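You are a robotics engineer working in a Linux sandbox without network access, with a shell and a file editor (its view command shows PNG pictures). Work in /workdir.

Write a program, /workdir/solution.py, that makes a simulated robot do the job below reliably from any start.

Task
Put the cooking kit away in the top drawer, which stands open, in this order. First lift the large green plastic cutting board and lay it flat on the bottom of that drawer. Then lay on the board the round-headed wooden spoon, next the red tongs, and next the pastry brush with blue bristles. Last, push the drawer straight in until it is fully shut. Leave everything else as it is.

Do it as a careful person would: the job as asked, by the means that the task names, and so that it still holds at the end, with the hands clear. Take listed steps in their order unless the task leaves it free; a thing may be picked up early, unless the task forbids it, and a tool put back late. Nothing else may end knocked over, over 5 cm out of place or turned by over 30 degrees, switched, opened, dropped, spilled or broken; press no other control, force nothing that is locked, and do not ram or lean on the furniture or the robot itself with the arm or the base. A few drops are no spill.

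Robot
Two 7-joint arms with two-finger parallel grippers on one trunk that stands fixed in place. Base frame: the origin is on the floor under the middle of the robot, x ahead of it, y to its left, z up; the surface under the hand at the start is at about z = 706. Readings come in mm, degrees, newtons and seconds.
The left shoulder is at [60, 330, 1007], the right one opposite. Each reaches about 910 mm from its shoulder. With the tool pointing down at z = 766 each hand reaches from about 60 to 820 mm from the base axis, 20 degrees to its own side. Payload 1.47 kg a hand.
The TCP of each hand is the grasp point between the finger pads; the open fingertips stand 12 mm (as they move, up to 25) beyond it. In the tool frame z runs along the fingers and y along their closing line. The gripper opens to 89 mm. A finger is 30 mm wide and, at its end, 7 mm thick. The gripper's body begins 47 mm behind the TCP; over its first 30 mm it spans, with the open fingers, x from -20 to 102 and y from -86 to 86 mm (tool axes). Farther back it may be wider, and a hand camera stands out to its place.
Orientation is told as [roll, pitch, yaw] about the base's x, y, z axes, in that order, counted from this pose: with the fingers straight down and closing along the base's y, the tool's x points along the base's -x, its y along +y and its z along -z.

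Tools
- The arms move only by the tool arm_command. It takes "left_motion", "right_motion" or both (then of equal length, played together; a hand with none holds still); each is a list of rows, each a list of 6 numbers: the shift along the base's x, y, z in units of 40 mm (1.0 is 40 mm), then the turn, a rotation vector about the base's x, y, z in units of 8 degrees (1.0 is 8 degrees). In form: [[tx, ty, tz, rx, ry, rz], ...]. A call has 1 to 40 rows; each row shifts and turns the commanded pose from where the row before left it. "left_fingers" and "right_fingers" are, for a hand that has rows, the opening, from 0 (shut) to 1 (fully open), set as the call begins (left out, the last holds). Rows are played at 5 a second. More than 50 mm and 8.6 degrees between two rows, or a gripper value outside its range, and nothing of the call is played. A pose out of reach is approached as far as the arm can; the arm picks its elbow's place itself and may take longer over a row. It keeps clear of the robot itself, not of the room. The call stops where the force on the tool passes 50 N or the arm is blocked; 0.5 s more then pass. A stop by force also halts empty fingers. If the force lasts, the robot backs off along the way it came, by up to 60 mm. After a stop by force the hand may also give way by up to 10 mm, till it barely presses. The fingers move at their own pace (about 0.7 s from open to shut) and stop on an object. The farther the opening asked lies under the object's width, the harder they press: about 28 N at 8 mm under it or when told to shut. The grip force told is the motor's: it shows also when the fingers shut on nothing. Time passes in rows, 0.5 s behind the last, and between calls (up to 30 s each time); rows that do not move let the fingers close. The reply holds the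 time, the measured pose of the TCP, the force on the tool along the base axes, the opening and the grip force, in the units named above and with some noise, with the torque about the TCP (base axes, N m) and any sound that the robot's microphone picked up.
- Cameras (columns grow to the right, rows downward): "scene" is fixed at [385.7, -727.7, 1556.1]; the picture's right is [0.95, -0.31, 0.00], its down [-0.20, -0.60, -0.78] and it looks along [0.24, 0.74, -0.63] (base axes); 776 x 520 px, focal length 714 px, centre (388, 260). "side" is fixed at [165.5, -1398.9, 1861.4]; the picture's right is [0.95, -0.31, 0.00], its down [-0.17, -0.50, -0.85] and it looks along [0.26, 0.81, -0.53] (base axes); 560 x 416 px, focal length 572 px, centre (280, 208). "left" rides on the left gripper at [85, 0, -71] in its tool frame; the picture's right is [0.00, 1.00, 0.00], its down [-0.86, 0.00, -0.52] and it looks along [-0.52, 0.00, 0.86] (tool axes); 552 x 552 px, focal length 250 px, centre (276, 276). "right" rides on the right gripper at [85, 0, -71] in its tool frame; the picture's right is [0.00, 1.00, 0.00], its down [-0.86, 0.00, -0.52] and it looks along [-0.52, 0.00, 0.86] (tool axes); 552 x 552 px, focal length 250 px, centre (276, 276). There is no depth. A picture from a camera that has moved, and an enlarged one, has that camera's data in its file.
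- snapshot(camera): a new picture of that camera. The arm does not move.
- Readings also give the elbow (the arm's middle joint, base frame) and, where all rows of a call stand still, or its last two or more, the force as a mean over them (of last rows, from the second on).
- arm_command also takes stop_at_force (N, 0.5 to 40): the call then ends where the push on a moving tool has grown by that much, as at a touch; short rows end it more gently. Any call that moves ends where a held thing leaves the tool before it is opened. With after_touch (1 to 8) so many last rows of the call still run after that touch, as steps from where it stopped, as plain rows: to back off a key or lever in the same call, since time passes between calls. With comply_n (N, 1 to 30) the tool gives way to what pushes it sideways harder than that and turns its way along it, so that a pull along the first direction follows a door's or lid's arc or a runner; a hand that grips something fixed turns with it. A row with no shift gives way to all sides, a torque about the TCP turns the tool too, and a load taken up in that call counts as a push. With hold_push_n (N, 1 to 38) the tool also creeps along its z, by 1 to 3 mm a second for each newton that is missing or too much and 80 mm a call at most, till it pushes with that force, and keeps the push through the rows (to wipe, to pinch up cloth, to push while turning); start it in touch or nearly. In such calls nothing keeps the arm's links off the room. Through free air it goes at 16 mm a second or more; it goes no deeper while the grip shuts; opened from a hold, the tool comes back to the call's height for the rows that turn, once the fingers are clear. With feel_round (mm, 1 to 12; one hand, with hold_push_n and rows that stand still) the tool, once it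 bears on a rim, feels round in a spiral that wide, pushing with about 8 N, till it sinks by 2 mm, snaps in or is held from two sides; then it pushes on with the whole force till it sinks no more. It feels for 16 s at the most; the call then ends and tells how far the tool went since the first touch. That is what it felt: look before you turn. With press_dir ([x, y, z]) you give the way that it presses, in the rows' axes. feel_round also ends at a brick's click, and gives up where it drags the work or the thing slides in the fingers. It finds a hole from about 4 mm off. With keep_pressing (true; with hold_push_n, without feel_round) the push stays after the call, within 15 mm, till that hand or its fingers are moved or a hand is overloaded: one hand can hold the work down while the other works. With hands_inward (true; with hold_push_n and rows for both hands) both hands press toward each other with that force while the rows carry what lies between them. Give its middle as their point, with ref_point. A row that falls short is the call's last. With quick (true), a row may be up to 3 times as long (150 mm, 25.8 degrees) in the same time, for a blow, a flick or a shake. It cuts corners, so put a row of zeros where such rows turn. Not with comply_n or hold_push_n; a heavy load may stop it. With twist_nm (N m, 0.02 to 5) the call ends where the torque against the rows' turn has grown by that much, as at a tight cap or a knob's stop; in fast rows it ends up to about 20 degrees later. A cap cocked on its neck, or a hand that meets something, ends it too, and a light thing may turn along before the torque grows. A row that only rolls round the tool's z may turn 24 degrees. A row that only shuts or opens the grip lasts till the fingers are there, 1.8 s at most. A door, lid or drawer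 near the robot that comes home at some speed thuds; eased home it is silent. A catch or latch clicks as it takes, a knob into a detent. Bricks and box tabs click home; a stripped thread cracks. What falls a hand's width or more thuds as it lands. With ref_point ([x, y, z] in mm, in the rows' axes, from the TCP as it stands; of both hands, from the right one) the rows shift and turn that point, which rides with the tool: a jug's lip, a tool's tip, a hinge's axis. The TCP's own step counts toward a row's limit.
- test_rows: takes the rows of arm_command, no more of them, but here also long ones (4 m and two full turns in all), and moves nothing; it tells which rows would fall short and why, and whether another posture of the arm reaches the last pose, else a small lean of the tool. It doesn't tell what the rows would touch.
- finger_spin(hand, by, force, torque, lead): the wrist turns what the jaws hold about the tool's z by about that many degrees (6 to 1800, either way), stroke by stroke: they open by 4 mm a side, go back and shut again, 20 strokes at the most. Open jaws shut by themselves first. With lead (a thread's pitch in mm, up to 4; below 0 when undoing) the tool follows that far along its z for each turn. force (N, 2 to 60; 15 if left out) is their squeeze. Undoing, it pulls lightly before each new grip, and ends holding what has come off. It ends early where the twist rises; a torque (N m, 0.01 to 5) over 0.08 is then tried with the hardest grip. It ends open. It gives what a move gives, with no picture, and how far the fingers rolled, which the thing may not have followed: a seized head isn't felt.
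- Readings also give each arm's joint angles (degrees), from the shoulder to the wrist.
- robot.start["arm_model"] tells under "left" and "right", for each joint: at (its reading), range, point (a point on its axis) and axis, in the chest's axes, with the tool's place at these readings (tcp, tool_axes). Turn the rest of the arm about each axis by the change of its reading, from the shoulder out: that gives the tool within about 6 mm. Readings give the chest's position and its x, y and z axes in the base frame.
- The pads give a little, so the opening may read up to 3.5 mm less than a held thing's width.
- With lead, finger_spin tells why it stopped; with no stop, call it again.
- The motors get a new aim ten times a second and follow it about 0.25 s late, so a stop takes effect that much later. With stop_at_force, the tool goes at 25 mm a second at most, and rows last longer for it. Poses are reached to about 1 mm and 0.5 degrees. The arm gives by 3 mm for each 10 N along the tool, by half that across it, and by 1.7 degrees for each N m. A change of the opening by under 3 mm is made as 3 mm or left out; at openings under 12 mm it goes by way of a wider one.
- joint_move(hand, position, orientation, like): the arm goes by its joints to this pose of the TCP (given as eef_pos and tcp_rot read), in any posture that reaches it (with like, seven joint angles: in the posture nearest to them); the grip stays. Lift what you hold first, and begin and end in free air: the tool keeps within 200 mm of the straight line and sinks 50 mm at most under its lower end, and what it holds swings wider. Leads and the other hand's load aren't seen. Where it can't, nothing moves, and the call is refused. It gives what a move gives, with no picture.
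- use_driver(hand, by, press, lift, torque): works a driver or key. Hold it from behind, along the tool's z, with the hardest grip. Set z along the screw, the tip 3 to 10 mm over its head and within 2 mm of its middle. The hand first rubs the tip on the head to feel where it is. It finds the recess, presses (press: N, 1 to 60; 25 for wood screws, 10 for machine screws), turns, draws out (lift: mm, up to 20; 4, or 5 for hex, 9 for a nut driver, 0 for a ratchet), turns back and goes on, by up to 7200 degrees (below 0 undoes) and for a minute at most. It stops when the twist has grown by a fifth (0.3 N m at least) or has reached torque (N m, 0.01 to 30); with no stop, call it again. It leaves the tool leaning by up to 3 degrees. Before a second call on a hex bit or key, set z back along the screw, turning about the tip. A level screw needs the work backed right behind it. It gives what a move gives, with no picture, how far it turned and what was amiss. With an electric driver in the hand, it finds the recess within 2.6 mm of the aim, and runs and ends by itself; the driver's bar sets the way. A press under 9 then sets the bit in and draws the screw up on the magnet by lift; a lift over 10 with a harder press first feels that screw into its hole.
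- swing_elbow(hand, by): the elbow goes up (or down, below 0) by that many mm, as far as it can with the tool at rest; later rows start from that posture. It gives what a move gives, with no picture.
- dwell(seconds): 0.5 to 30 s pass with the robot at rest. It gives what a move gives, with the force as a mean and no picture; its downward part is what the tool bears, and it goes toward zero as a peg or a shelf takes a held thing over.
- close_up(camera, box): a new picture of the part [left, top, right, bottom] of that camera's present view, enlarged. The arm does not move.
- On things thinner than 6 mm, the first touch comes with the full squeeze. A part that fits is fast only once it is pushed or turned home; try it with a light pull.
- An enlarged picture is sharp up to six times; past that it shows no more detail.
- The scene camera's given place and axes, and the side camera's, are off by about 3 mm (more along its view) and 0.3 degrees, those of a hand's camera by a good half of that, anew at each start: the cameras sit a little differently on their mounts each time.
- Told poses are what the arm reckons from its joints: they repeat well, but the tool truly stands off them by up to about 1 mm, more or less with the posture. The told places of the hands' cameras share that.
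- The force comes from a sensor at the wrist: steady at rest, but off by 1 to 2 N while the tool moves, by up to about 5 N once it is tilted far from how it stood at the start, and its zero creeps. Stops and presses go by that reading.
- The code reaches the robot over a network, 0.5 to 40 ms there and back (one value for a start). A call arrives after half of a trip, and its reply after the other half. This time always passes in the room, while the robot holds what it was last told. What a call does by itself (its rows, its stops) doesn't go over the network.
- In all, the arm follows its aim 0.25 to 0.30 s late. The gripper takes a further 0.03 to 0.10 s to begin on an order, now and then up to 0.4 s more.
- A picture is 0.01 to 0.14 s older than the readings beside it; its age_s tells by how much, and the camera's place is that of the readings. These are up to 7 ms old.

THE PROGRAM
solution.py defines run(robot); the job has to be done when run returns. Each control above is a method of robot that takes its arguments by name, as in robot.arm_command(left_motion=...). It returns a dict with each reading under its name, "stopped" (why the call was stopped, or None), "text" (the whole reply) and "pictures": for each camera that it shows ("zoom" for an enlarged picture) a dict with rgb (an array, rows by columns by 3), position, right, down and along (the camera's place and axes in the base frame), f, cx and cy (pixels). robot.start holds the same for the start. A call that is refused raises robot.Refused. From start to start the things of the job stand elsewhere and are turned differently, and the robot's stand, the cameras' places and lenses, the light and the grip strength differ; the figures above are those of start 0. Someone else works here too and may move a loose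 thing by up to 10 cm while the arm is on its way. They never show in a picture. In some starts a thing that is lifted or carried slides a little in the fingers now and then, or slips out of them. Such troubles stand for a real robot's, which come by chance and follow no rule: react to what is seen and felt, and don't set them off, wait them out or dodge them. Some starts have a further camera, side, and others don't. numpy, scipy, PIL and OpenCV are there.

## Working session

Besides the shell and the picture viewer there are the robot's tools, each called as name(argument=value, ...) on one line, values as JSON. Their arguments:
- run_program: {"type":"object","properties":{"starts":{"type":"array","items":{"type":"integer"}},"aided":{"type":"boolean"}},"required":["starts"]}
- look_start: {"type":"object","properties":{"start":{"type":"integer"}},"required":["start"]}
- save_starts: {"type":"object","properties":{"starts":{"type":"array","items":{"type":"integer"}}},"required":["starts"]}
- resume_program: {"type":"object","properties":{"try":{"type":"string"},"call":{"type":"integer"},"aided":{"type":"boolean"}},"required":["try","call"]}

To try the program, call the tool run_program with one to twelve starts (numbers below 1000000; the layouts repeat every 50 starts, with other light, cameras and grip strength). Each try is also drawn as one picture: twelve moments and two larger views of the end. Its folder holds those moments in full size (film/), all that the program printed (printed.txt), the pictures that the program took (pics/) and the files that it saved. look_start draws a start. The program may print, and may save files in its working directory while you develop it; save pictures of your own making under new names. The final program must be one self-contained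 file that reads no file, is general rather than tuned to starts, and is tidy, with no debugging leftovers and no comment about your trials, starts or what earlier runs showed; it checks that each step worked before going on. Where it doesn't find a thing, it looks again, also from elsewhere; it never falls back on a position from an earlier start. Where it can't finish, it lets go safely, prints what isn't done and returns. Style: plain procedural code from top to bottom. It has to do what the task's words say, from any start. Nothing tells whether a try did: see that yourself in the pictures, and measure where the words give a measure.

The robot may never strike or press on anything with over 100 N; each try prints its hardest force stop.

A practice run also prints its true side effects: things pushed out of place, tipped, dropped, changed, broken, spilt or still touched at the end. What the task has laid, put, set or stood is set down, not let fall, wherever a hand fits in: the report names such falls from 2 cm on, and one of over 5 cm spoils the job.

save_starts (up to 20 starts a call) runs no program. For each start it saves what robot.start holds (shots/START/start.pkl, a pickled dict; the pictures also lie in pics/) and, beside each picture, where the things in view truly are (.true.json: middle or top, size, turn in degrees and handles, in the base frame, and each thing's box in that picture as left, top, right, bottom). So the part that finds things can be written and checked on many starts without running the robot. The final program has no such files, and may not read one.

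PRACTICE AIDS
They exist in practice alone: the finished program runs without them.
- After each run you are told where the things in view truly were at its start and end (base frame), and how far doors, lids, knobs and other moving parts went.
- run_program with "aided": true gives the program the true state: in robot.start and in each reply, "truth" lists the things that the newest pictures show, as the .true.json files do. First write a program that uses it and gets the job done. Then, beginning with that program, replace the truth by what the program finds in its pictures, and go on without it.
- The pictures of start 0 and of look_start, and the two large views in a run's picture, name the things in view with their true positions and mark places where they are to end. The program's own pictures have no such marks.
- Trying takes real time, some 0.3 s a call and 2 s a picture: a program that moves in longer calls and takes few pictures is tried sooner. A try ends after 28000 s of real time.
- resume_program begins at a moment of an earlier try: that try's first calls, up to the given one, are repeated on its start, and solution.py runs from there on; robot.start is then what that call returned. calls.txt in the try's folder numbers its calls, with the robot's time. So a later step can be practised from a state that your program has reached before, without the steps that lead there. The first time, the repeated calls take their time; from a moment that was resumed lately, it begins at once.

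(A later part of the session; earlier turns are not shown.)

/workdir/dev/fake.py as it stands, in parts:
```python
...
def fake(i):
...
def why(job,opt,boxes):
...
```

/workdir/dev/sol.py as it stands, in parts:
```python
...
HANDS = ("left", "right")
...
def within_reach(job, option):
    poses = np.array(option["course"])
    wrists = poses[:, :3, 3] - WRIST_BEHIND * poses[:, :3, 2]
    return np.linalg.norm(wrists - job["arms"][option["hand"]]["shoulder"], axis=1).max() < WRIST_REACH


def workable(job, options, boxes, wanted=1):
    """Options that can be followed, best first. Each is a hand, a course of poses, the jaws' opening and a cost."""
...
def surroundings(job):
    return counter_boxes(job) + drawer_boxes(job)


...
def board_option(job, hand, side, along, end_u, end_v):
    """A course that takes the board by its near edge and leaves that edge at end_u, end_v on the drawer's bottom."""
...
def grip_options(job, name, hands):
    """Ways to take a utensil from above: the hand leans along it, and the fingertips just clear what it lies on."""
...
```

```bash
cd /workdir; ./mk; cd dev; cat > t.py <<'E'
from fake import *
job=fake(4)
for c in (('left',1,0,-262,0),('left',-1,0,-262,0),('left',-1,0,-238,-35)):
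    print(c);why(job,board_option(job,*c),surroundings(job))
for i,n in ((13,'spoon'),(19,'spoon'),(28,'spoon'),(30,'tongs'),(35,'tongs')):
    job=fake(i);job['places']['board']=np.array([-124,0,705.5,90.]);print(i,job['places'][n],[job['arms'][h]['shoulder'] for h in HANDS])
    O=grip_options(job,n,HANDS);O=[o for o in O if within_reach(job,o)];print(len(O),len(workable(job,O,surroundings(job),100)))
    O.sort(key=lambda o:np.linalg.norm(o['course'][2][:3,3]-247*o['course'][2][:3,2]-job['arms'][o['hand']]['shoulder']))
    if O: print(O[0]['x'],O[0]['hand'],O[0]['course'][2][:3,2:].T);why(job,O[0],surroundings(job))
E
python3 t.py
```

```text
1085 solution.py
('left', 1, 0, -262, 0)
       [ 107.6   43.7 -130.2  121.9 -132.4  -66.3   54.7] ['0:J5', '1:J5', '2:J5', '3:J5', '4:J5', '5:body b4 -2', '6:J4']
       [ 104.9    1.4  -70.8  153.8  106.1  -14.4 -165.3] ['8:J6', '9:J6', '11:miss13']
       [ 173.5   18.9 -160.5  170.2  -15.2    0.4  -61.3] ['0:miss6', '1:miss8', '7:J4', '8:miss6', '11:J1']
       [ 12.4 -43.8   3.  148.3  -6.6  48.5 -71.8] ['5:J4', '6:J4', '7:J4', '8:miss25']
       [-27.1  -2.   29.3 153.8 245.6   0.2  26.8] ['0:J5', '1:J5', '2:J5', '3:J5', '4:J5', '5:J5', '6:J5', '7:J5', '8:J5', '9:J5', '10:J5', '11:J5']
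       [  30.4   -3.7   -0.   146.9  131.   -18.3 -195.1] ['5:J4', '6:J4', '7:J4', '8:J4', '11:J7']
       [  8.4 -44.    6.2 148.3  -2.9  48.3 -74.7] ['5:J4', '6:J4', '7:J4', '8:miss9']
       [-92.2  -9.  104.4 144.2 197.7  -6.6  87.4] ['0:J7', '1:miss59', '2:J5', '3:J5', '4:J5', '5:miss5', '6:J5', '7:J5', '8:J5', '9:J5', '10:J5', '11:J5']
       [  8.2 -44.    6.3 148.3  -2.8  48.3 -74.8] ['5:J4', '6:J4', '7:J4', '8:miss12']
('left', -1, 0, -262, 0)
       [ 105.7   45.4 -130.1  122.3 -130.5  -67.8 -127.1] ['0:J5', '1:J5', '2:J5', '3:J5', '4:J5', '5:J7', '6:J7']
       [105.3  -1.9 -70.7 154.8 101.2 -17.3  18.9] ['8:J6', '9:J6', '11:miss8']
       [ 173.6   18.9 -160.6  170.2  -15.7    0.4  119.1] ['0:miss8', '1:miss10', '7:J4', '8:miss6', '11:J1']
       [ 12.4 -43.8   3.  148.3  -6.6  48.5 108.2] ['5:J4', '6:J4', '7:J4', '8:miss25']
       [ -27.4   -2.    29.6  153.8  245.5    0.2 -153.1] ['0:J5', '1:J5', '2:J5', '3:J5', '4:J5', '5:J5', '6:J5', '7:J5', '8:J5', '9:J5', '10:J5', '11:J5']
       [ 39.5 -16.5 -14.3 117.9 160.8 -53.7 -57.1] ['5:J4', '6:J4', '7:J4', '8:J4']
       [  8.4 -44.    6.2 148.3  -2.9  48.3 105.3] ['5:J4', '6:J4', '7:J4', '8:miss9']
       [-91.1 -10.  111.6 143.7 169.4  -6.7 -56.8] ['0:J5', '1:J5', '2:J5', '3:J5', '4:J5', '5:miss119', '6:J5', '7:J5', '8:J5', '9:J5', '10:J5', '11:J5']
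       [  8.2 -44.1   6.3 148.3  -2.8  48.3 105.2] ['5:J4', '6:J4', '7:J4', '8:miss11']
('left', -1, 0, -238, -35)
       [ 112.5   -6.7 -103.9  151.7  -98.4    9.9 -167. ] ['0:J5', '1:J5', '2:J5', '3:J5', '4:J5', '5:J7', '6:J7', '10:J7', '11:J7']
       [118.  -37.5 -60.1 117.2 121.3 -74.7 -17.9] ['8:J6', '9:J6']
       [ 167.4   24.6 -143.4  161.7   13.7   12.9  102.1] ['0:miss8', '1:miss10', '8:box b5 -1 [-455.4   17.7  875.3]', '9:box b5 -1 [-455.4   17.7  875.3]', '11:J1']
       [-36.   -7.3  58.8 129.1 170.1 -29.3 -58.4] ['5:J4', '6:J4', '8:box b5 -4 [-464.4  -61.4  869.2]', '9:box b5 -9 [-466.1  -61.   862.6]', '11:J5']
       [ -22.     2.1   30.2  151.1  261.3    4.9 -164.5] ['0:J5', '1:J5', '2:J5', '3:J5', '4:J5', '5:J5', '6:J5', '7:J5', '8:J5', '9:J5', '10:J5', '11:J5']
       [ 24.5  -8.9   0.8 111.  165.6 -53.1 -58.5] ['8:box b5 -1 [-465.8  -33.9  872.2]', '9:box b5 -11 [-469.   -32.7  859.1]']
       [ -6.7 -39.4  22.9 143.5  10.2  46.4  99.6] ['5:J4', '6:J4']
       [-105.7  -14.6  128.6  136.   175.7   -9.3  -59.5] ['0:J5', '1:J5', '2:J5', '3:J5', '4:J5', '5:miss118', '6:J5', '7:J5', '8:J5', '9:J5', '10:J5', '11:J5']
       [ -8.2 -39.8  24.1 143.4  11.6  46.6  98.5] ['5:J4', '6:J4']
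13 [309. -55. 850. 170.] [array([-610. ,  578.9, 1007. ]), array([-610.2,  -81.1, 1007. ])]
9 0
40.0 right [[  0.9  -0.2  -0.5]
 [255.7 -45.6 877. ]]
       [  8.8  64.2 -16.7  56.5 -43.8   2.9  62.4] ['1:box b19 -3 [217.7   5.8 921. ]']
       [ 28.3  75.9 -47.3  53.7  61.9   7.4 -12.1] ['1:box b19 -3 [217.7   5.8 921. ]']
       [ 21.   68.5 -31.1  59.6  20.9  -0.1  12.8] ['1:box b19 -3 [217.7   5.8 921. ]']
       [ -0.4  64.1   1.6  52.7 -70.6  10.2  74.2] ['1:box b19 -3 [217.7   5.8 921. ]']
       [ 25.3  72.4 -39.   56.   46.7   3.5  -4.8] ['1:box b19 -3 [217.7   5.8 921. ]']
       [ 29.5  77.6 -51.2  53.   67.6   9.2 -14. ] ['1:box b19 -3 [217.7   5.8 921. ]']
       [-13.6  68.1  33.3  51.9 -98.8  23.   76.2] ['1:box b19 -3 [217.7   5.8 921. ]']
       [ 26.7  74.  -42.5  54.9  53.9   5.2  -8.6] ['1:box b19 -3 [217.7   5.8 921. ]']
       [  -5.8   62.7   38.6   51.5   92.   -37.4 -111.6] ['0:miss15', '1:miss78']
19 [313. -27. 850.   2.] [array([-610. ,  378.8, 1007. ]), array([-610. , -281.2, 1007. ])]
25 0
-140.0 right [[  0.9   0.   -0.5]
 [159.  -32.4 877. ]]
       [ 39.7  55.3 -38.4  76.3 -61.9  -5.4  94.8] ['1:box b19 -4 [111.1  10.  921. ]']
       [ 47.2  59.  -34.4  81.5  35.2  -8.6   2.8] ['1:box b19 -4 [111.1  10.  921. ]']
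       [ 55.4  67.6 -48.1  73.1  81.9   1.5 -30.7] ['1:box b19 -4 [111.1  10.  921. ]']
       [ 18.9  49.6  -3.7  73.  -95.9  11.1 105.8] ['1:box b19 -4 [111.1  10.  921. ]']
       [ 54.6  66.8 -46.4  73.3  79.9   0.5 -30.1] ['1:box b19 -4 [111.1  10.  921. ]']
       [  27.1   68.4    6.7   38.2  115.6  -30.1 -110.2] ['1:box b19 -4 [111.1  10.  921. ]']
       [  -3.8   54.    33.9   75.3 -113.    28.2   98.3] ['1:box b19 -4 [111.1  10.  921. ]']
       [  24.5   67.9   14.6   40.8  104.6  -32.1 -105.3] ['1:box b19 -4 [111.1  10.  921. ]']
       [  19.5   69.3   29.8   42.3   89.1  -37.1 -102.5] ['1:box b19 -4 [111.1  10.  921. ]']
28 [325. -53. 850.   8.] [array([-609.9,  379. , 1007.2]), array([-610.1, -281. , 1007.2])]
23 15
-140.0 right [[  0.9   0.1  -0.5]
 [172.4 -74.4 877. ]]
       [ 33.8  61.8 -42.7  71.8 -59.1 -18.4  91.4] []
       [ 19.9  57.7   5.9  72.   58.6 -18.3 -54. ] []
       [ 27.   55.8 -14.2  82.4  12.1 -16.1   3.9] []
       [  10.4   55.    -0.1   65.8 -109.8    2.1  111. ] []
       [ 20.5  57.5   4.5  73.   55.9 -18.  -50.3] []
       [ 20.9  57.3   3.6  73.6  54.3 -17.8 -48.1] []
       [  -9.9   59.2   35.1   70.9 -118.7   18.    94.5] []
       [ 31.5  60.9 -14.5  60.2 109.9  -7.9 -90.9] []
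       [ 15.4  59.8  16.   66.3  69.7 -21.6 -72.9] []
30 [ 366.4 -232.4  850.    -8. ] [array([-910.8,  -25.7, 1007. ]), array([-444. , -492.3, 1007. ])]
33 0
-100.0 right [[   0.9   -0.1   -0.5]
 [ 253.5 -216.5  877. ]]
       [ 11.2  48.5 -44.   90.1 -69.7   7.9 112.4] ['1:box b20 -1 [ 201.5 -260.1  914.7]']
       [-17.6  40.   -2.3  88.8 -96.4  28.  117. ] ['1:box b20 -1 [ 201.5 -260.1  914.7]']
       [  4.1  64.1 -25.9  54.6 134.2 -31.  -92.8] ['1:box b20 -1 [ 201.5 -260.1  914.7]']
       [-15.4  40.1  -5.3  88.8 -95.1  26.7 117.2] ['1:box b20 -1 [ 201.5 -260.1  914.7]']
       [-154.3  -62.   122.1   97.6   11.4   -2.8   49. ] ['1:box b20 -1 [ 201.5 -260.1  914.7]']
       [ -2.5  61.2  -9.1  58.4 111.3 -36.1 -80.9] ['1:box b20 -1 [ 201.5 -260.1  914.7]']
       [ -43.6   44.8   34.1   90.2 -110.8   44.5  112.1] ['1:box b20 -1 [ 201.5 -260.1  914.7]']
       [-151.3  -68.   120.2   93.5   47.6    0.8   19.3] ['1:box b20 -1 [ 201.5 -260.1  914.7]']
       [-20.6  63.7  28.4  59.6  79.6 -52.  -77.4] ['1:box b20 -1 [ 201.5 -260.1  914.7]']
35 [262.6 -31.3 850.  173. ] [array([-609.9,  379.1, 1007. ]), array([-610.1, -280.9, 1007. ])]
7 0
35.0 right [[  0.9  -0.1  -0.5]
 [213.9 -25.3 877. ]]
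       [ 32.1  59.5 -24.3  59.5 -43.1  15.2  73.6] ['1:box b7 -1 [210.7  13.8 916.1]']
       [ 50.8  75.5 -60.9  59.8  41.1  14.7  23.1] ['1:box b7 -1 [210.7  13.8 916.1]']
       [ 53.5  83.8 -75.4  57.1  64.6  21.8  13.9] ['1:box b7 -1 [210.7  13.8 916.1]']
       [ 19.6  57.9   0.3  56.5 -71.1  24.4  83.3] ['1:box b7 -1 [210.7  13.8 916.1]']
       [ 50.1  74.1 -58.5  60.3  36.3  13.7  25.5] ['1:box b7 -1 [210.7  13.8 916.1]']
       [  23.7   81.7   33.3    1.6  108.3  -55.5 -130.8] ['0:miss3', '1:miss133']
       [  4.9  61.8  32.7  55.9 -97.6  37.5  84.9] ['1:box b7 -1 [210.7  13.8 916.1]']
       [ 51.4  76.8 -63.1  59.2  45.3  15.7  21.1] ['1:box b7 -1 [210.7  13.8 916.1]']
       [  25.7   81.8   39.5    2.2  100.6  -55.1 -131.1] ['0:miss2', '1:miss115']
```

run_program(starts=[0], aided=true)

```text
start 0: the program ran to its end; ended at 216 s after 104 calls; force stops 0; side effects: none; picture: runs/012_start0/film.png
truly, at the start (base frame, mm): plastic board middle [870.0, 60.0, 917.0], turned -90.0 degrees; top linen unit drawer inside top [513.0, -49.0, 706.0], turned -90.0 degrees; wooden spoon middle [874.0, -109.0, 858.0], turned 180.0 degrees; tongs middle [825.0, -226.0, 865.0], turned 0.0 degrees; pastry brush middle [777.0, -320.0, 856.0], turned 172.0 degrees; top linen unit drawer middle [445.0, -49.0, 725.0], slid to 450.0 (shut 0.0, open 495.0)
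truly, at the end (base frame, mm): plastic board middle [972.0, -52.0, 711.0], turned -90.0 degrees; wooden spoon middle [1027.0, -48.0, 724.0], turned 90.0 degrees; tongs middle [934.0, -35.0, 731.0], turned 90.0 degrees; pastry brush middle [877.0, -42.0, 722.0], turned -90.0 degrees; top linen unit drawer middle [895.0, -49.0, 725.0], slid to -0.0 (shut 0.0, open 495.0)
truly, parts that move: top linen unit drawer slides from 0 (shut) to 495 (open) mm: 450 at the start, -0 to 450 on the way, -0 at the end; soap dispenser pump slides from 0 (shut) to 13 (open) mm: -0 at the start, -0 to -0 on the way, -0 at the end; second linen unit drawer slides from 0 (shut) to 495 (open) mm: 0 at the start, 0 to 0 on the way, 0 at the end; third linen unit drawer slides from 0 (shut) to 495 (open) mm: 0 at the start, 0 to 0 on the way, 0 at the end
   5.7  745.9] t15 y89 F [ 0.3  0.9 -0.2] w 20.4 q [  9  22  26 138  12  14 -69]   
  [88] 178s arm r [-247.3    5.5  746. ] t15 y89 F [0.1 0.7 0.1] w 39.2 q [  9  22  26 138  12  14 -69]   
  [89] 180s arm r [-247.7    6.3  781.2] t15 y90 F [0.3 0.6 0.1] w 39.2 q [  6  16  29 138  14  20 -70]   
  [90] 181s arm r [-248.     5.7  969.2] t15 y90 F [-0.1  0.6 -0.1] w 39.2 q [  3  -8  29 127  21  54 -69]   
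  [91] 183s arm r [-247.6    6.2  969.5] t15 y90 F [0.2 0.7 0.3] w 88.4 q [  3  -8  29 127  20  54 -69]   
      see board [-149.8   -4.1  705.5   90.7] 0.78 err [0.8 2.2] 0.8 true [-152.    -3.4  711. ] tilt 0 z [705.0, 716.0] @93
      see spoon [-97.8   3.  716.5  89.8] 0.99 err [ 2.4 -0.2] -0.2 true [-98.    0.6 724. ] tilt 0 z [716.0, 732.0] @93
      see tongs [-175.3    2.8  716.5   90.2] 0.88 err [-0.9 -1.6] 0.2 true [-191.    13.7  731. ] tilt 0 z [716.0, 746.0] @93
      see brush [-246.3    5.9  716.5  -90.5] 0.94 err [0.8 0.7] -0.4 true [-247.     6.7  722. ] tilt 0 z [716.0, 728.0] @93
  [94] 186s arm r [-247.6    5.5 1059.8] t15 y90 F [ 0.   0.6 -0.1] w 88.4 q [  3 -11  27 115  19  69 -66]   
Done: lay the brush on the board.
  [95] 190s joi r [-478.8   -0.1 1083.9] t0 y-10 F [ 0.3 -0.3  0.2] w 88.4 q [ 62 -33   2 127   1  85  64] like [ 65 -33   0 127   0  85  65]  
  [96] 192s arm r [-478.8   -0.4  859.6] t0 y-12 F [ 0.2 -0.1 -0.1] w 0.0 q [ 61 -22   4 158   2  44  63]   
  [97] 194s arm r [-478.6    0.1  814.5] t0 y8 F [0.2 0.1 0. ] w 0.0 q [ 61 -14   4 160   2  33  63]   
  [98] 196s arm r [-420.1    0.5  814.1] t0 y12 F [-3.7  0.6  0.8] w 0.0 q [ 56  -8   0 155   0  33  56]   
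  [99] 203s arm r [-68.3  -0.3 792.9] t52 y0 F [-0.9  1.5 -0.3] w 0.0 q [  47   32  -18  114 -117   20  147]   
  [100] 207s arm r [-18.2  -1.4 793.1] t52 y-0 F [-2.   1.3  0. ] w 0.0 q [  44   38  -19  104 -114   15  142]  stopped in row 16 (right hand): the force on the tool changed by as much as was asked; the commanded pose now lies on the row's line, as far along as  
  [101] 209s arm r [-87.1   0.7 792.8] t52 y-0 F [-0.9  1.8 -0.6] w 0.0 q [  48   30  -17  118 -118   23  148]   
  [102] 211s arm r [-157.8   -0.1 1066.5] t45 y0 F [-0.7  1.5 -0.1] w 0.0 q [ 58 -12 -18 127 -53  39  75]   
Done: shut the drawer.
  [103] 214s joi r [-340.8 -341.5 1237.2] t35 y10 F [-0.8  1.6 -0.1] w 0.0 q [ -9 -57  -8 127   8  78 -25] like [-10 -56  -8 126   8  78 -25]  
  [104] 216s arm r [-340.  -341.8 1237.1] t35 y10 F [-0.6  1.5 -0.5] w 88.8 q [ -9 -56  -8 127   8  78 -25]
```

```bash
cd /workdir; cat runs/012_start0/printed.txt | cut -c1-220
```

```text
  [1] 3s joi l [ 329.5  389.7 1237.1] t35 y-10 F [-0.4  0.   0.6] w 88.8 q [ -9 -57  -8 126   8  78 -24] like [-10 -56  -8 126   8  78 -25]  
  [2] 6s joi r [ 329.4 -390.8 1236.7] t35 y10 F [-1.3  1.4 -0.2] w 88.8 q [ -9 -56  -8 126   8  78 -25] like [-10 -56  -8 126   8  78 -25]  
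ROOM err [-0.   0.4] 0.06 -439.0
Done: find the drawer.
      see board [201.  113.6 912.   90.3] 0.92 err [-5.3  0.8] 0.3 true [200.1 108.3 917. ] tilt 1 z [907.0, 926.0] @7
      see spoon [ 207.2  -60.4  850.  -180.9] 0.89 err [-3.2 -0.3] -0.8 true [204.  -60.7 858. ] tilt 0 z [850.0, 866.0] @7
      see tongs [ 149.2 -191.1  850.    -0.2] 0.82 err [4.3 0.6] -0.2 true [ 154.8 -177.7  865. ] tilt 0 z [850.0, 880.0] @7
      see brush [ 106.8 -270.5  850.   172.1] 0.97 err [ 0.1 -1.1] 0.2 true [ 106.8 -271.6  856. ] tilt 5 z [848.0, 865.0] @7
  [8] 13s joi l [ 110.   123.7 1061.4] t30 y-19 F [-0.4  0.4  0.6] w 88.8 q [19 39  0 58  0 53  0] like [19 39  0 58  0 53  0]  
      see board [200.6 108.7 912.   90. ] 0.98 err [-0.4  0.5] 0.0 true [200.1 108.3 917. ] tilt 1 z [907.0, 926.0] @10
      see spoon [ 217.  -288.6  850.    -8.2] 0.46 err [-13.3 227.8] 171.9 true [204.  -60.7 858. ] tilt 0 z [850.0, 866.0] @10
      see tongs [ 148.1 -192.8  850.     0.3] 0.86 err [ 3.3 -1.1] 0.4 true [ 154.8 -177.7  865. ] tilt 0 z [850.0, 880.0] @10
      see brush [ 106.7 -270.6  850.   172.1] 0.97 err [ 0.2 -1. ] 0.1 true [ 106.8 -271.6  856. ] tilt 5 z [848.0, 865.0] @10
  [11] 19s joi l [-340.   438.9 1236.3] t35 y-10 F [-0.1  0.3 -0.1] w 88.8 q [ -9 -56  -8 127   8  78 -25] like [-10 -56  -8 126   8  78 -25]  
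  [12] 22s joi r [-146.8   35.9 1060.2] t60 y0 F [-1.2  1.9 -0.5] w 88.8 q [ 45  -6  -2 127 -79  38  12] like [ 47  -6  -3 127 -80  37  12]  
  [13] 24s arm r [ 10.8 108.6 919.7] t86 y1 F [-1.3  2.1 -0.4] w 29.6 q [  45   39   -3   98 -126   55   58]   
  [14] 25s arm r [ 10.4 108.3 919.2] t86 y1 F [-1.4  2.1 -0.4] w 29.6 q [  45   39   -3   98 -126   56   58]   
  [15] 28s arm r [ 73.3 109.3 915.7] t86 y0 F [-1.4  2.  -0.3] w 29.6 q [  40   48   -3   83 -126   50   54]   
  [16] 29s arm r [ 72.2 108.8 916.2] t89 y1 F [ 0.   2.6 -0.5] w 11.2 q [  42   49   -4   84 -129   53   57]   
  [17] 30s arm r [ 72.2 109.1 916.2] t89 y1 F [-1.6  2.  -0.6] w 11.2 q [  42   49   -4   84 -128   53   57]   
  [18] 32s arm r [ 33.6 108.  916.8] t89 y1 F [ 1.4  2.  -0.8] w 11.2 q [  44   44   -4   94 -129   57   60]   
  [19] 33s arm r [ 31.8 108.7 915.6] t85 y0 F [-1.2  2.  -0.4] w 30.0 q [  43   42   -3   93 -125   53   57]   
  [20] 35s arm r [ 72.4 108.5 913.8] t86 y1 F [-1.4  1.8 -0.6] w 30.0 q [  40   48   -3   84 -126   49   55]   
  [21] 36s arm r [ 73.  109.1 915.3] t90 y1 F [ 0.5  2.1 -0.7] w 11.2 q [  42   49   -4   84 -129   54   58]   
  [22] 37s arm r [ 72.7 109.4 915.4] t90 y1 F [-0.7  1.8 -0.2] w 11.2 q [  42   49   -4   84 -129   54   57]   
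  [23] 40s arm r [ 72.8 108.9 955.9] t88 y0 F [ -1.3   2.2 -10.4] w 11.2 q [  41   44   -4   84 -126   49   53]   
  [24] 46s arm r [-236.6   -0.8  891.4] t50 y1 F [ -1.    1.6 -10.4] w 11.2 q [ 49  -4  -3 146 -92  34  36]   
  [25] 49s arm r [-236.7    1.   848.8] t51 y1 F [-1.6  1.7 -9.2] w 10.8 q [  49    3   -2  145 -102   35   48]  stopped in row 11 (right hand): the force on the tool changed by as much as was asked; the commanded pose n
  [26] 51s arm r [-233.2    1.3  852.7] t50 y1 F [-1.9  2.3 -5.3] w 22.4 q [  49    3   -3  144 -100   34   45]   
  [27] 52s arm r [-238.4    0.3  877.8] t51 y1 F [-1.9  1.2 -5.7] w 59.2 q [ 49  -2  -2 146 -96  34  41]   
  [28] 56s arm r [-255.     0.3  758.8] t51 y1 F [-1.3  1.2 -5.5] w 58.9 q [  50   18    1  143 -114   40   67]   
  [29] 59s arm r [-238.1    1.9  751.7] t31 y1 F [0.2 0.8 1.7] w 58.9 q [ 41  20  -3 136 -93  18  37]   
  [30] 61s arm r [-255.    -1.6  848. ] t25 y1 F [-0.8  1.1 -0.4] w 59.2 q [ 34   0   6 144 -45  22 -10]  stopped in row 6 (right hand): the held thing left the tool; the commanded pose is now the measured one 
Setback: stopped in row 6 (right hand): the held thing left the tool; the commanded pose is now the measured one.
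  [31] 64s arm r [-254.4   -2.  1057.6] t25 y1 F [-0.7  1.1 -0.4] w 59.2 q [ 39 -19   5 128 -19  54 -37]   
      see board [-149.3    2.1  705.5   90. ] 0.86 err [-5.5  2.7] 0.1 true [-152.    -3.4  711. ] tilt 0 z [705.0, 716.0] @33
      see spoon [ 205.6  -60.9  850.  -180.7] 0.88 err [-1.7  0.2] -0.6 true [204.  -60.7 858. ] tilt 0 z [850.0, 866.0] @33
      see tongs [ 149.  -191.2  850.    -0.3] 0.81 err [4.2 0.5] -0.2 true [ 154.8 -177.7  865. ] tilt 0 z [850.0, 880.0] @33
      see brush [ 106.7 -270.5  850.   172.2] 0.97 err [ 0.2 -1.2] 0.2 true [ 106.8 -271.6  856. ] tilt 5 z [848.0, 865.0] @33
  [34] 67s joi r [-232.7  -14.8 1060.9] t30 y35 F [-1.   1.9 -0.5] w 59.2 q [ 33 -24   2 137   1  38  -1] like [ 35 -24   0 137   0  38   0]  
  [35] 69s arm r [-232.6  -14.7 1060.8] t30 y35 F [-1.1  2.  -0.7] w 88.8 q [ 33 -24   2 137   1  38  -1]   
      see board [-151.3   -5.5  705.5   90.6] 0.97 err [2.1 0.7] 0.6 true [-152.    -3.4  711. ] tilt 0 z [705.0, 716.0] @37
      see spoon [ 203.3  -60.5  850.  -180.5] 0.98 err [ 0.7 -0.2] -0.5 true [204.  -60.7 858. ] tilt 0 z [850.0, 866.0] @37
      see tongs [ 146.5 -191.   850.    -0.6] 0.83 err [1.7 0.6] -0.5 true [ 154.8 -177.7  865. ] tilt 0 z [850.0, 880.0] @37
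      see brush [ 105.8 -270.3  850.   171.9] 0.97 err [ 1.1 -1.2] -0.0 true [ 106.8 -271.6  856. ] tilt 5 z [848.0, 865.0] @37
Done: lay the board in the drawer.
      see board [-149.3    2.4  705.5   90. ] 0.86 err [-5.8  2.7] 0.1 true [-152.    -3.4  711. ] tilt 0 z [705.0, 716.0] @39
      see spoon [ 205.6  -60.9  850.  -180.7] 0.89 err [-1.7  0.2] -0.6 true [204.  -60.7 858. ] tilt 0 z [850.0, 866.0] @39
      see tongs [ 149.1 -191.1  850.    -0.3] 0.8 err [4.3 0.5] -0.2 true [ 154.8 -177.7  865. ] tilt 0 z [850.0, 880.0] @39
      see brush [ 106.7 -270.5  850.   172.2] 0.97 err [ 0.2 -1.2] 0.2 true [ 106.8 -271.6  856. ] tilt 5 z [848.0, 865.0] @39
   plan spoon ('right', 40.0, 30, '[-97.3   2.4 716.5  90. ]', 16)
  [40] 77s joi r [  32.   -97.3 1058.7] t30 y-1 F [-0.7  1.3 -0.6] w 88.8 q [ 33  17 -17  92  -6  43  22] like [ 34  17 -18  92  -6  43  22]  
  [41] 79s arm r [155.4 -59.4 958.6] t30 y-0 F [-0.8  1.4 -0.6] w 88.8 q [ 25  52 -13  53   0  47  20]   
      see board [-149.4    2.2  705.5   89.9] 0.84 err [-5.6  2.5] -0.0 true [-152.    -3.4  711. ] tilt 0 z [705.0, 716.0] @43
      see spoon [ 201.8  -61.9  850.  -180.3] 1.0 err [2.1 1.2] -0.2 true [204.  -60.7 858. ] tilt 0 z [850.0, 866.0] @43
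      see tongs [ 144.5 -191.5  850.     0.2] 0.8 err [-0.3  0.2] 0.3 true [ 154.8 -177.7  865. ] tilt 0 z [850.0, 880.0] @43
      see brush [ 101.7 -269.2  850.   173.7] 0.94 err [ 5.3 -1.7] 1.8 true [ 106.8 -271.6  856. ] tilt 5 z [848.0, 865.0] @43
   plan spoon ('right', 40.0, 30, '[-97.4   2.2 716.5  89.9]', 17)
  [44] 85s arm r [161.9 -61.5 914.1] t30 y-0 F [-0.9  1.3 -0.2] w 27.6 q [ 24  55 -12  55   1  42  20]   
  [45] 87s arm r [163.  -61.6 881.1] t30 y-0 F [-0.6  1.5 -0.1] w 27.6 q [ 24  57 -12  57   1  38  20]   
  [46] 88s arm r [162.8 -61.6 880.7] t30 y-0 F [-0.6  1.2 -0.2] w 10.8 q [ 24  57 -12  57   1  38  20]   
  [47] 90s arm r [162.5 -61.3 930.4] t30 y-0 F [-0.9  1.2 -0.9] w 10.8 q [ 24  55 -12  53   0  44  19]   
  [48] 97s arm r [-97.8  40.6 761.4] t30 y-90 F [ 0.7 -1.5 -0.3] w 10.8 q [ 58  62 -31  64   4  77 126]   
  [49] 98s arm r [-97.8  42.  747.2] t30 y-90 F [ 0.8 -1.3  0. ] w 10.8 q [ 58  64 -31  64   4  76 126]   
  [50] 100s arm r [-97.8  42.  747.2] t30 y-90 F [ 0.6 -1.4  0.3] w 27.6 q [ 58  64 -31  64   4  76 126]   
  [51] 101s arm r [-97.   41.1 781.5] t30 y-90 F [ 0.7 -1.6  0.1] w 27.6 q [ 58  60 -32  64   4  79 126]   
  [52] 102s arm r [-98.   41.9 971.1] t30 y-90 F [ 0.5 -1.5  0.7] w 27.6 q [ 54  54 -33  42   1 105 120]   
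  [53] 104s arm r [-98.1  41.7 970.6] t30 y-90 F [ 0.6 -1.4  0.2] w 88.8 q [ 54  54 -33  42   1 105 120]   
      see board [-150.9   -1.7  705.5   89.3] 0.86 err [-1.6  1.1] -0.6 true [-152.    -3.4  711. ] tilt 0 z [705.0, 716.0] @55
      see spoon [-101.     4.2  716.5   90. ] 0.99 err [3.7 3. ] 0.1 true [-98.    0.6 724. ] tilt 0 z [716.0, 732.0] @55
      see tongs [ 145.4 -188.7  850.    -1.5] 0.77 err [0.5 2.9] -1.5 true [ 154.8 -177.7  865. ] tilt 0 z [850.0, 880.0] @55
      see brush [ 106.7 -270.6  850.   172.1] 0.97 err [ 0.2 -1. ] 0.2 true [ 106.8 -271.6  856. ] tilt 5 z [848.0, 865.0] @55
  [56] 108s arm r [-136.    17.1 1060. ] t30 y-90 F [ 0.7 -1.5 -0.1] w 88.8 q [ 59  42 -35  49  -3 110 118]   
Done: lay the spoon on the board.
      see board [-149.3    2.4  705.5   90. ] 0.71 err [-5.8  2.7] 0.1 true [-152.    -3.4  711. ] tilt 0 z [705.0, 716.0] @58
      see spoon [-95.6   3.8 716.5  89.3] 0.99 err [ 3.2 -2.4] -0.6 true [-98.    0.6 724. ] tilt 0 z [716.0, 732.0] @58
      see tongs [ 148.7 -191.1  850.    -0.3] 0.81 err [3.9 0.5] -0.3 true [ 154.8 -177.7  865. ] tilt 0 z [850.0, 880.0] @58
      see brush [ 106.7 -270.4  850.   172.2] 0.97 err [ 0.2 -1.2] 0.3 true [ 106.8 -271.6  856. ] tilt 5 z [848.0, 865.0] @58
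   plan tongs ('right', -25.0, 15, '[-175.3    2.4  716.5  -90. ]', 7)
  [59] 115s joi r [  -2.3 -206.6 1059.3] t15 y-0 F [-0.1  0.8  0. ] w 88.8 q [-2 15 11 88 -6 63 11] like [-2 15 11 88 -6 63 11]  
  [60] 118s arm r [ 126.7 -192.4  956.5] t15 y-0 F [-0.1  0.8 -0.1] w 88.8 q [  3  49   8  52 -10  65  12]   
      see board [-152.5 -167.8  912.   215.9] 0.28 err [164.4  -0.3] -54.1 true [-152.    -3.4  711. ] tilt 0 z [705.0, 716.0] @62
      see spoon [ 208.9 -283.5  850.    -7.7] 0.49 err [-283.7 -307.1] -97.7 true [-98.    0.6 724. ] tilt 0 z [716.0, 732.0] @62
      see tongs [ 144.1 -192.3  850.     0. ] 0.9 err [-0.7 -0.6] 0.1 true [ 154.8 -177.7  865. ] tilt 0 z [850.0, 880.0] @62
      see brush [ 102.7 -270.3  850.   172.8] 0.97 err [ 4.2 -0.7] 0.9 true [ 106.8 -271.6  856. ] tilt 5 z [848.0, 865.0] @62
   plan tongs ('right', -25.0, 15, '[-175.3    2.4  716.5   90. ]', 8)
  [63] 123s arm r [ 127.3 -191.2  913.2] t15 y-0 F [-0.3  0.8 -0.1] w 58.0 q [  3  49   8  58 -10  58  12]   
  [64] 125s arm r [ 127.2 -192.6  879.7] t15 y-0 F [ 0.   0.9 -0.4] w 58.0 q [  3  50   8  62 -10  53  12]   
  [65] 128s arm r [ 127.3 -192.4  880. ] t15 y0 F [-0.7  0.7 -0.2] w 12.8 q [  3  51   8  61 -10  54  12]   
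  [66] 129s arm r [ 127.2 -192.6  928.6] t15 y0 F [-0.2  0.8 -1.8] w 12.8 q [ 3 49  8 56 -9 61 11]   
  [67] 136s arm r [-174.4  -13.5  760.7] t15 y90 F [ 0.   1.3 -1.3] w 12.8 q [ -1  28  29 126   3  23 -68]   
  [68] 138s arm r [-175.8  -15.3  746.6] t15 y89 F [-0.1 -0.4  1.4] w 12.8 q [  0  29  27 126   2  21 -68]  stopped in row 4 (right hand): the force on the tool changed by as much as was asked; the commanded pose now lie
  [69] 140s arm r [-175.7  -15.2  746.5] t15 y89 F [0.  1.  0.1] w 57.2 q [  0  29  27 126   2  21 -68]   
  [70] 141s arm r [-175.   -14.9  780.7] t15 y90 F [ 0.   1.1 -0.2] w 57.2 q [ -2  24  30 126   4  26 -68]   
  [71] 142s arm r [-175.8  -13.8  970.3] t15 y91 F [0.2 0.9 0.2] w 57.2 q [ -8   4  35 115  14  56 -70]   
  [72] 144s arm r [-175.8  -13.7  970.2] t15 y91 F [0.1 0.7 0.1] w 88.8 q [ -8   4  35 115  14  56 -70]   
      see board [-150.4   -4.4  705.5   90.4] 0.81 err [1.  1.6] 0.5 true [-152.    -3.4  711. ] tilt 0 z [705.0, 716.0] @74
      see spoon [-97.4   3.  716.5  89.8] 1.0 err [ 2.5 -0.6] -0.1 true [-98.    0.6 724. ] tilt 0 z [716.0, 732.0] @74
      see tongs [-175.3    1.6  716.5   90.1] 0.88 err [-2.  -1.7] 0.2 true [-191.    13.7  731. ] tilt 0 z [716.0, 746.0] @74
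      see brush [ 106.6 -270.6  850.   172.2] 0.97 err [ 0.3 -1. ] 0.2 true [ 106.8 -271.6  856. ] tilt 5 z [848.0, 865.0] @74
  [75] 147s arm r [-175.4  -14.  1059.9] t15 y91 F [0.2 0.9 0.1] w 88.8 q [ -8   0  34 104  14  70 -69]   
Done: lay the tongs on the board.
      see board [-149.5    3.4  705.5   90.2] 0.69 err [-6.7  2.5] 0.2 true [-152.    -3.4  711. ] tilt 0 z [705.0, 716.0] @77
      see spoon [-95.6   3.8 716.5  89.3] 1.0 err [ 3.2 -2.4] -0.6 true [-98.    0.6 724. ] tilt 0 z [716.0, 732.0] @77
      see tongs [-172.9    1.   716.5   89.7] 0.75 err [-2.7 -4.1] -0.3 true [-191.    13.7  731. ] tilt 0 z [716.0, 746.0] @77
      see brush [ 106.7 -270.5  850.   172.3] 0.97 err [ 0.2 -1.1] 0.3 true [ 106.8 -271.6  856. ] tilt 5 z [848.0, 865.0] @77
   plan brush ('right', 5.0, 15, '[-247.5    3.1  716.5  -89.8]', 7)
  [78] 154s joi r [ -25.2 -272.2 1059.8] t15 y-8 F [-0.2  0.6 -0.3] w 88.8 q [-8  9 10 95 -5 61 12] like [-7  9 10 95 -5 61 12]  
  [79] 157s arm r [ 105.  -270.7  955. ] t15 y-8 F [-0.3  0.5 -0.2] w 88.8 q [-4 40  8 66 -9 59 13]   
      see board [-177.8   -5.5  705.5   90.8] 0.55 err [  2.1 -25.9] 0.8 true [-152.    -3.4  711. ] tilt 0 z [705.0, 716.0] @81
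      see spoon [ 219.7 -287.8  850.    -7.9] 0.46 err [-288. -318.] -97.9 true [-98.    0.6 724. ] tilt 0 z [716.0, 732.0] @81
      see tongs [-173.1    6.1  716.5   89.2] 0.66 err [ 2.5 -3.9] -0.7 true [-191.    13.7  731. ] tilt 0 z [716.0, 746.0] @81
      see brush [ 102.7 -271.9  850.   172.4] 0.97 err [4.  0.8] 0.5 true [ 106.8 -271.6  856. ] tilt 5 z [848.0, 865.0] @81
   plan brush ('right', 5.0, 15, '[-247.5    3.1  716.5  -89.8]', 8)
  [82] 162s arm r [ 105.3 -271.8  914.7] t15 y-8 F [0.  0.4 0. ] w 38.8 q [ -4  42   8  71 -10  53  14]   
  [83] 164s arm r [ 105.8 -272.7  879.1] t15 y-8 F [-0.3  0.6  0. ] w 38.8 q [ -4  44   8  73 -10  49  14]   
  [84] 166s arm r [ 106.3 -272.5  879.6] t15 y-7 F [-0.7  0.4  1.6] w 20.4 q [ -4  44   8  73 -10  49  14]   
  [85] 168s arm r [ 105.8 -271.8  928.4] t15 y-8 F [-0.2  0.6 -0.7] w 20.4 q [-4 41  8 70 -9 55 14]   
  [86] 175s arm r [-247.     6.4  760.7] t15 y92 F [ 0.1  0.8 -0.3] w 20.4 q [  7  20  28 137  14  17 -70]   
  [87] 177s arm r [-247.4    5.7  745.9] t15 y89 F [ 0.3  0.9 -0.2] w 20.4 q [  9  22  26 138  12  14 -69]   
  [88] 178s arm r [-247.3    5.5  746. ] t15 y89 F [0.1 0.7 0.1] w 39.2 q [  9  22  26 138  12  14 -69]   
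  [89] 180s arm r [-247.7    6.3  781.2] t15 y90 F [0.3 0.6 0.1] w 39.2 q [  6  16  29 138  14  20 -70]   
  [90] 181s arm r [-248.     5.7  969.2] t15 y90 F [-0.1  0.6 -0.1] w 39.2 q [  3  -8  29 127  21  54 -69]   
  [91] 183s arm r [-247.6    6.2  969.5] t15 y90 F [0.2 0.7 0.3] w 88.4 q [  3  -8  29 127  20  54 -69]   
      see board [-149.8   -4.1  705.5   90.7] 0.78 err [0.8 2.2] 0.8 true [-152.    -3.4  711. ] tilt 0 z [705.0, 716.0] @93
      see spoon [-97.8   3.  716.5  89.8] 0.99 err [ 2.4 -0.2] -0.2 true [-98.    0.6 724. ] tilt 0 z [716.0, 732.0] @93
      see tongs [-175.3    2.8  716.5   90.2] 0.88 err [-0.9 -1.6] 0.2 true [-191.    13.7  731. ] tilt 0 z [716.0, 746.0] @93
      see brush [-246.3    5.9  716.5  -90.5] 0.94 err [0.8 0.7] -0.4 true [-247.     6.7  722. ] tilt 0 z [716.0, 728.0] @93
  [94] 186s arm r [-247.6    5.5 1059.8] t15 y90 F [ 0.   0.6 -0.1] w 88.4 q [  3 -11  27 115  19  69 -66]   
Done: lay the brush on the board.
  [95] 190s joi r [-478.8   -0.1 1083.9] t0 y-10 F [ 0.3 -0.3  0.2] w 88.4 q [ 62 -33   2 127   1  85  64] like [ 65 -33   0 127   0  85  65]  
  [96] 192s arm r [-478.8   -0.4  859.6] t0 y-12 F [ 0.2 -0.1 -0.1] w 0.0 q [ 61 -22   4 158   2  44  63]   
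  [97] 194s arm r [-478.6    0.1  814.5] t0 y8 F [0.2 0.1 0. ] w 0.0 q [ 61 -14   4 160   2  33  63]   
  [98] 196s arm r [-420.1    0.5  814.1] t0 y12 F [-3.7  0.6  0.8] w 0.0 q [ 56  -8   0 155   0  33  56]   
  [99] 203s arm r [-68.3  -0.3 792.9] t52 y0 F [-0.9  1.5 -0.3] w 0.0 q [  47   32  -18  114 -117   20  147]   
  [100] 207s arm r [-18.2  -1.4 793.1] t52 y-0 F [-2.   1.3  0. ] w 0.0 q [  44   38  -19  104 -114   15  142]  stopped in row 16 (right hand): the force on the tool changed by as much as was asked; the commanded pose no
  [101] 209s arm r [-87.1   0.7 792.8] t52 y-0 F [-0.9  1.8 -0.6] w 0.0 q [  48   30  -17  118 -118   23  148]   
  [102] 211s arm r [-157.8   -0.1 1066.5] t45 y0 F [-0.7  1.5 -0.1] w 0.0 q [ 58 -12 -18 127 -53  39  75]   
Done: shut the drawer.
  [103] 214s joi r [-340.8 -341.5 1237.2] t35 y10 F [-0.8  1.6 -0.1] w 0.0 q [ -9 -57  -8 127   8  78 -25] like [-10 -56  -8 126   8  78 -25]  
  [104] 216s arm r [-340.  -341.8 1237.1] t35 y10 F [-0.6  1.5 -0.5] w 88.8 q [ -9 -56  -8 127   8  78 -25]   
```

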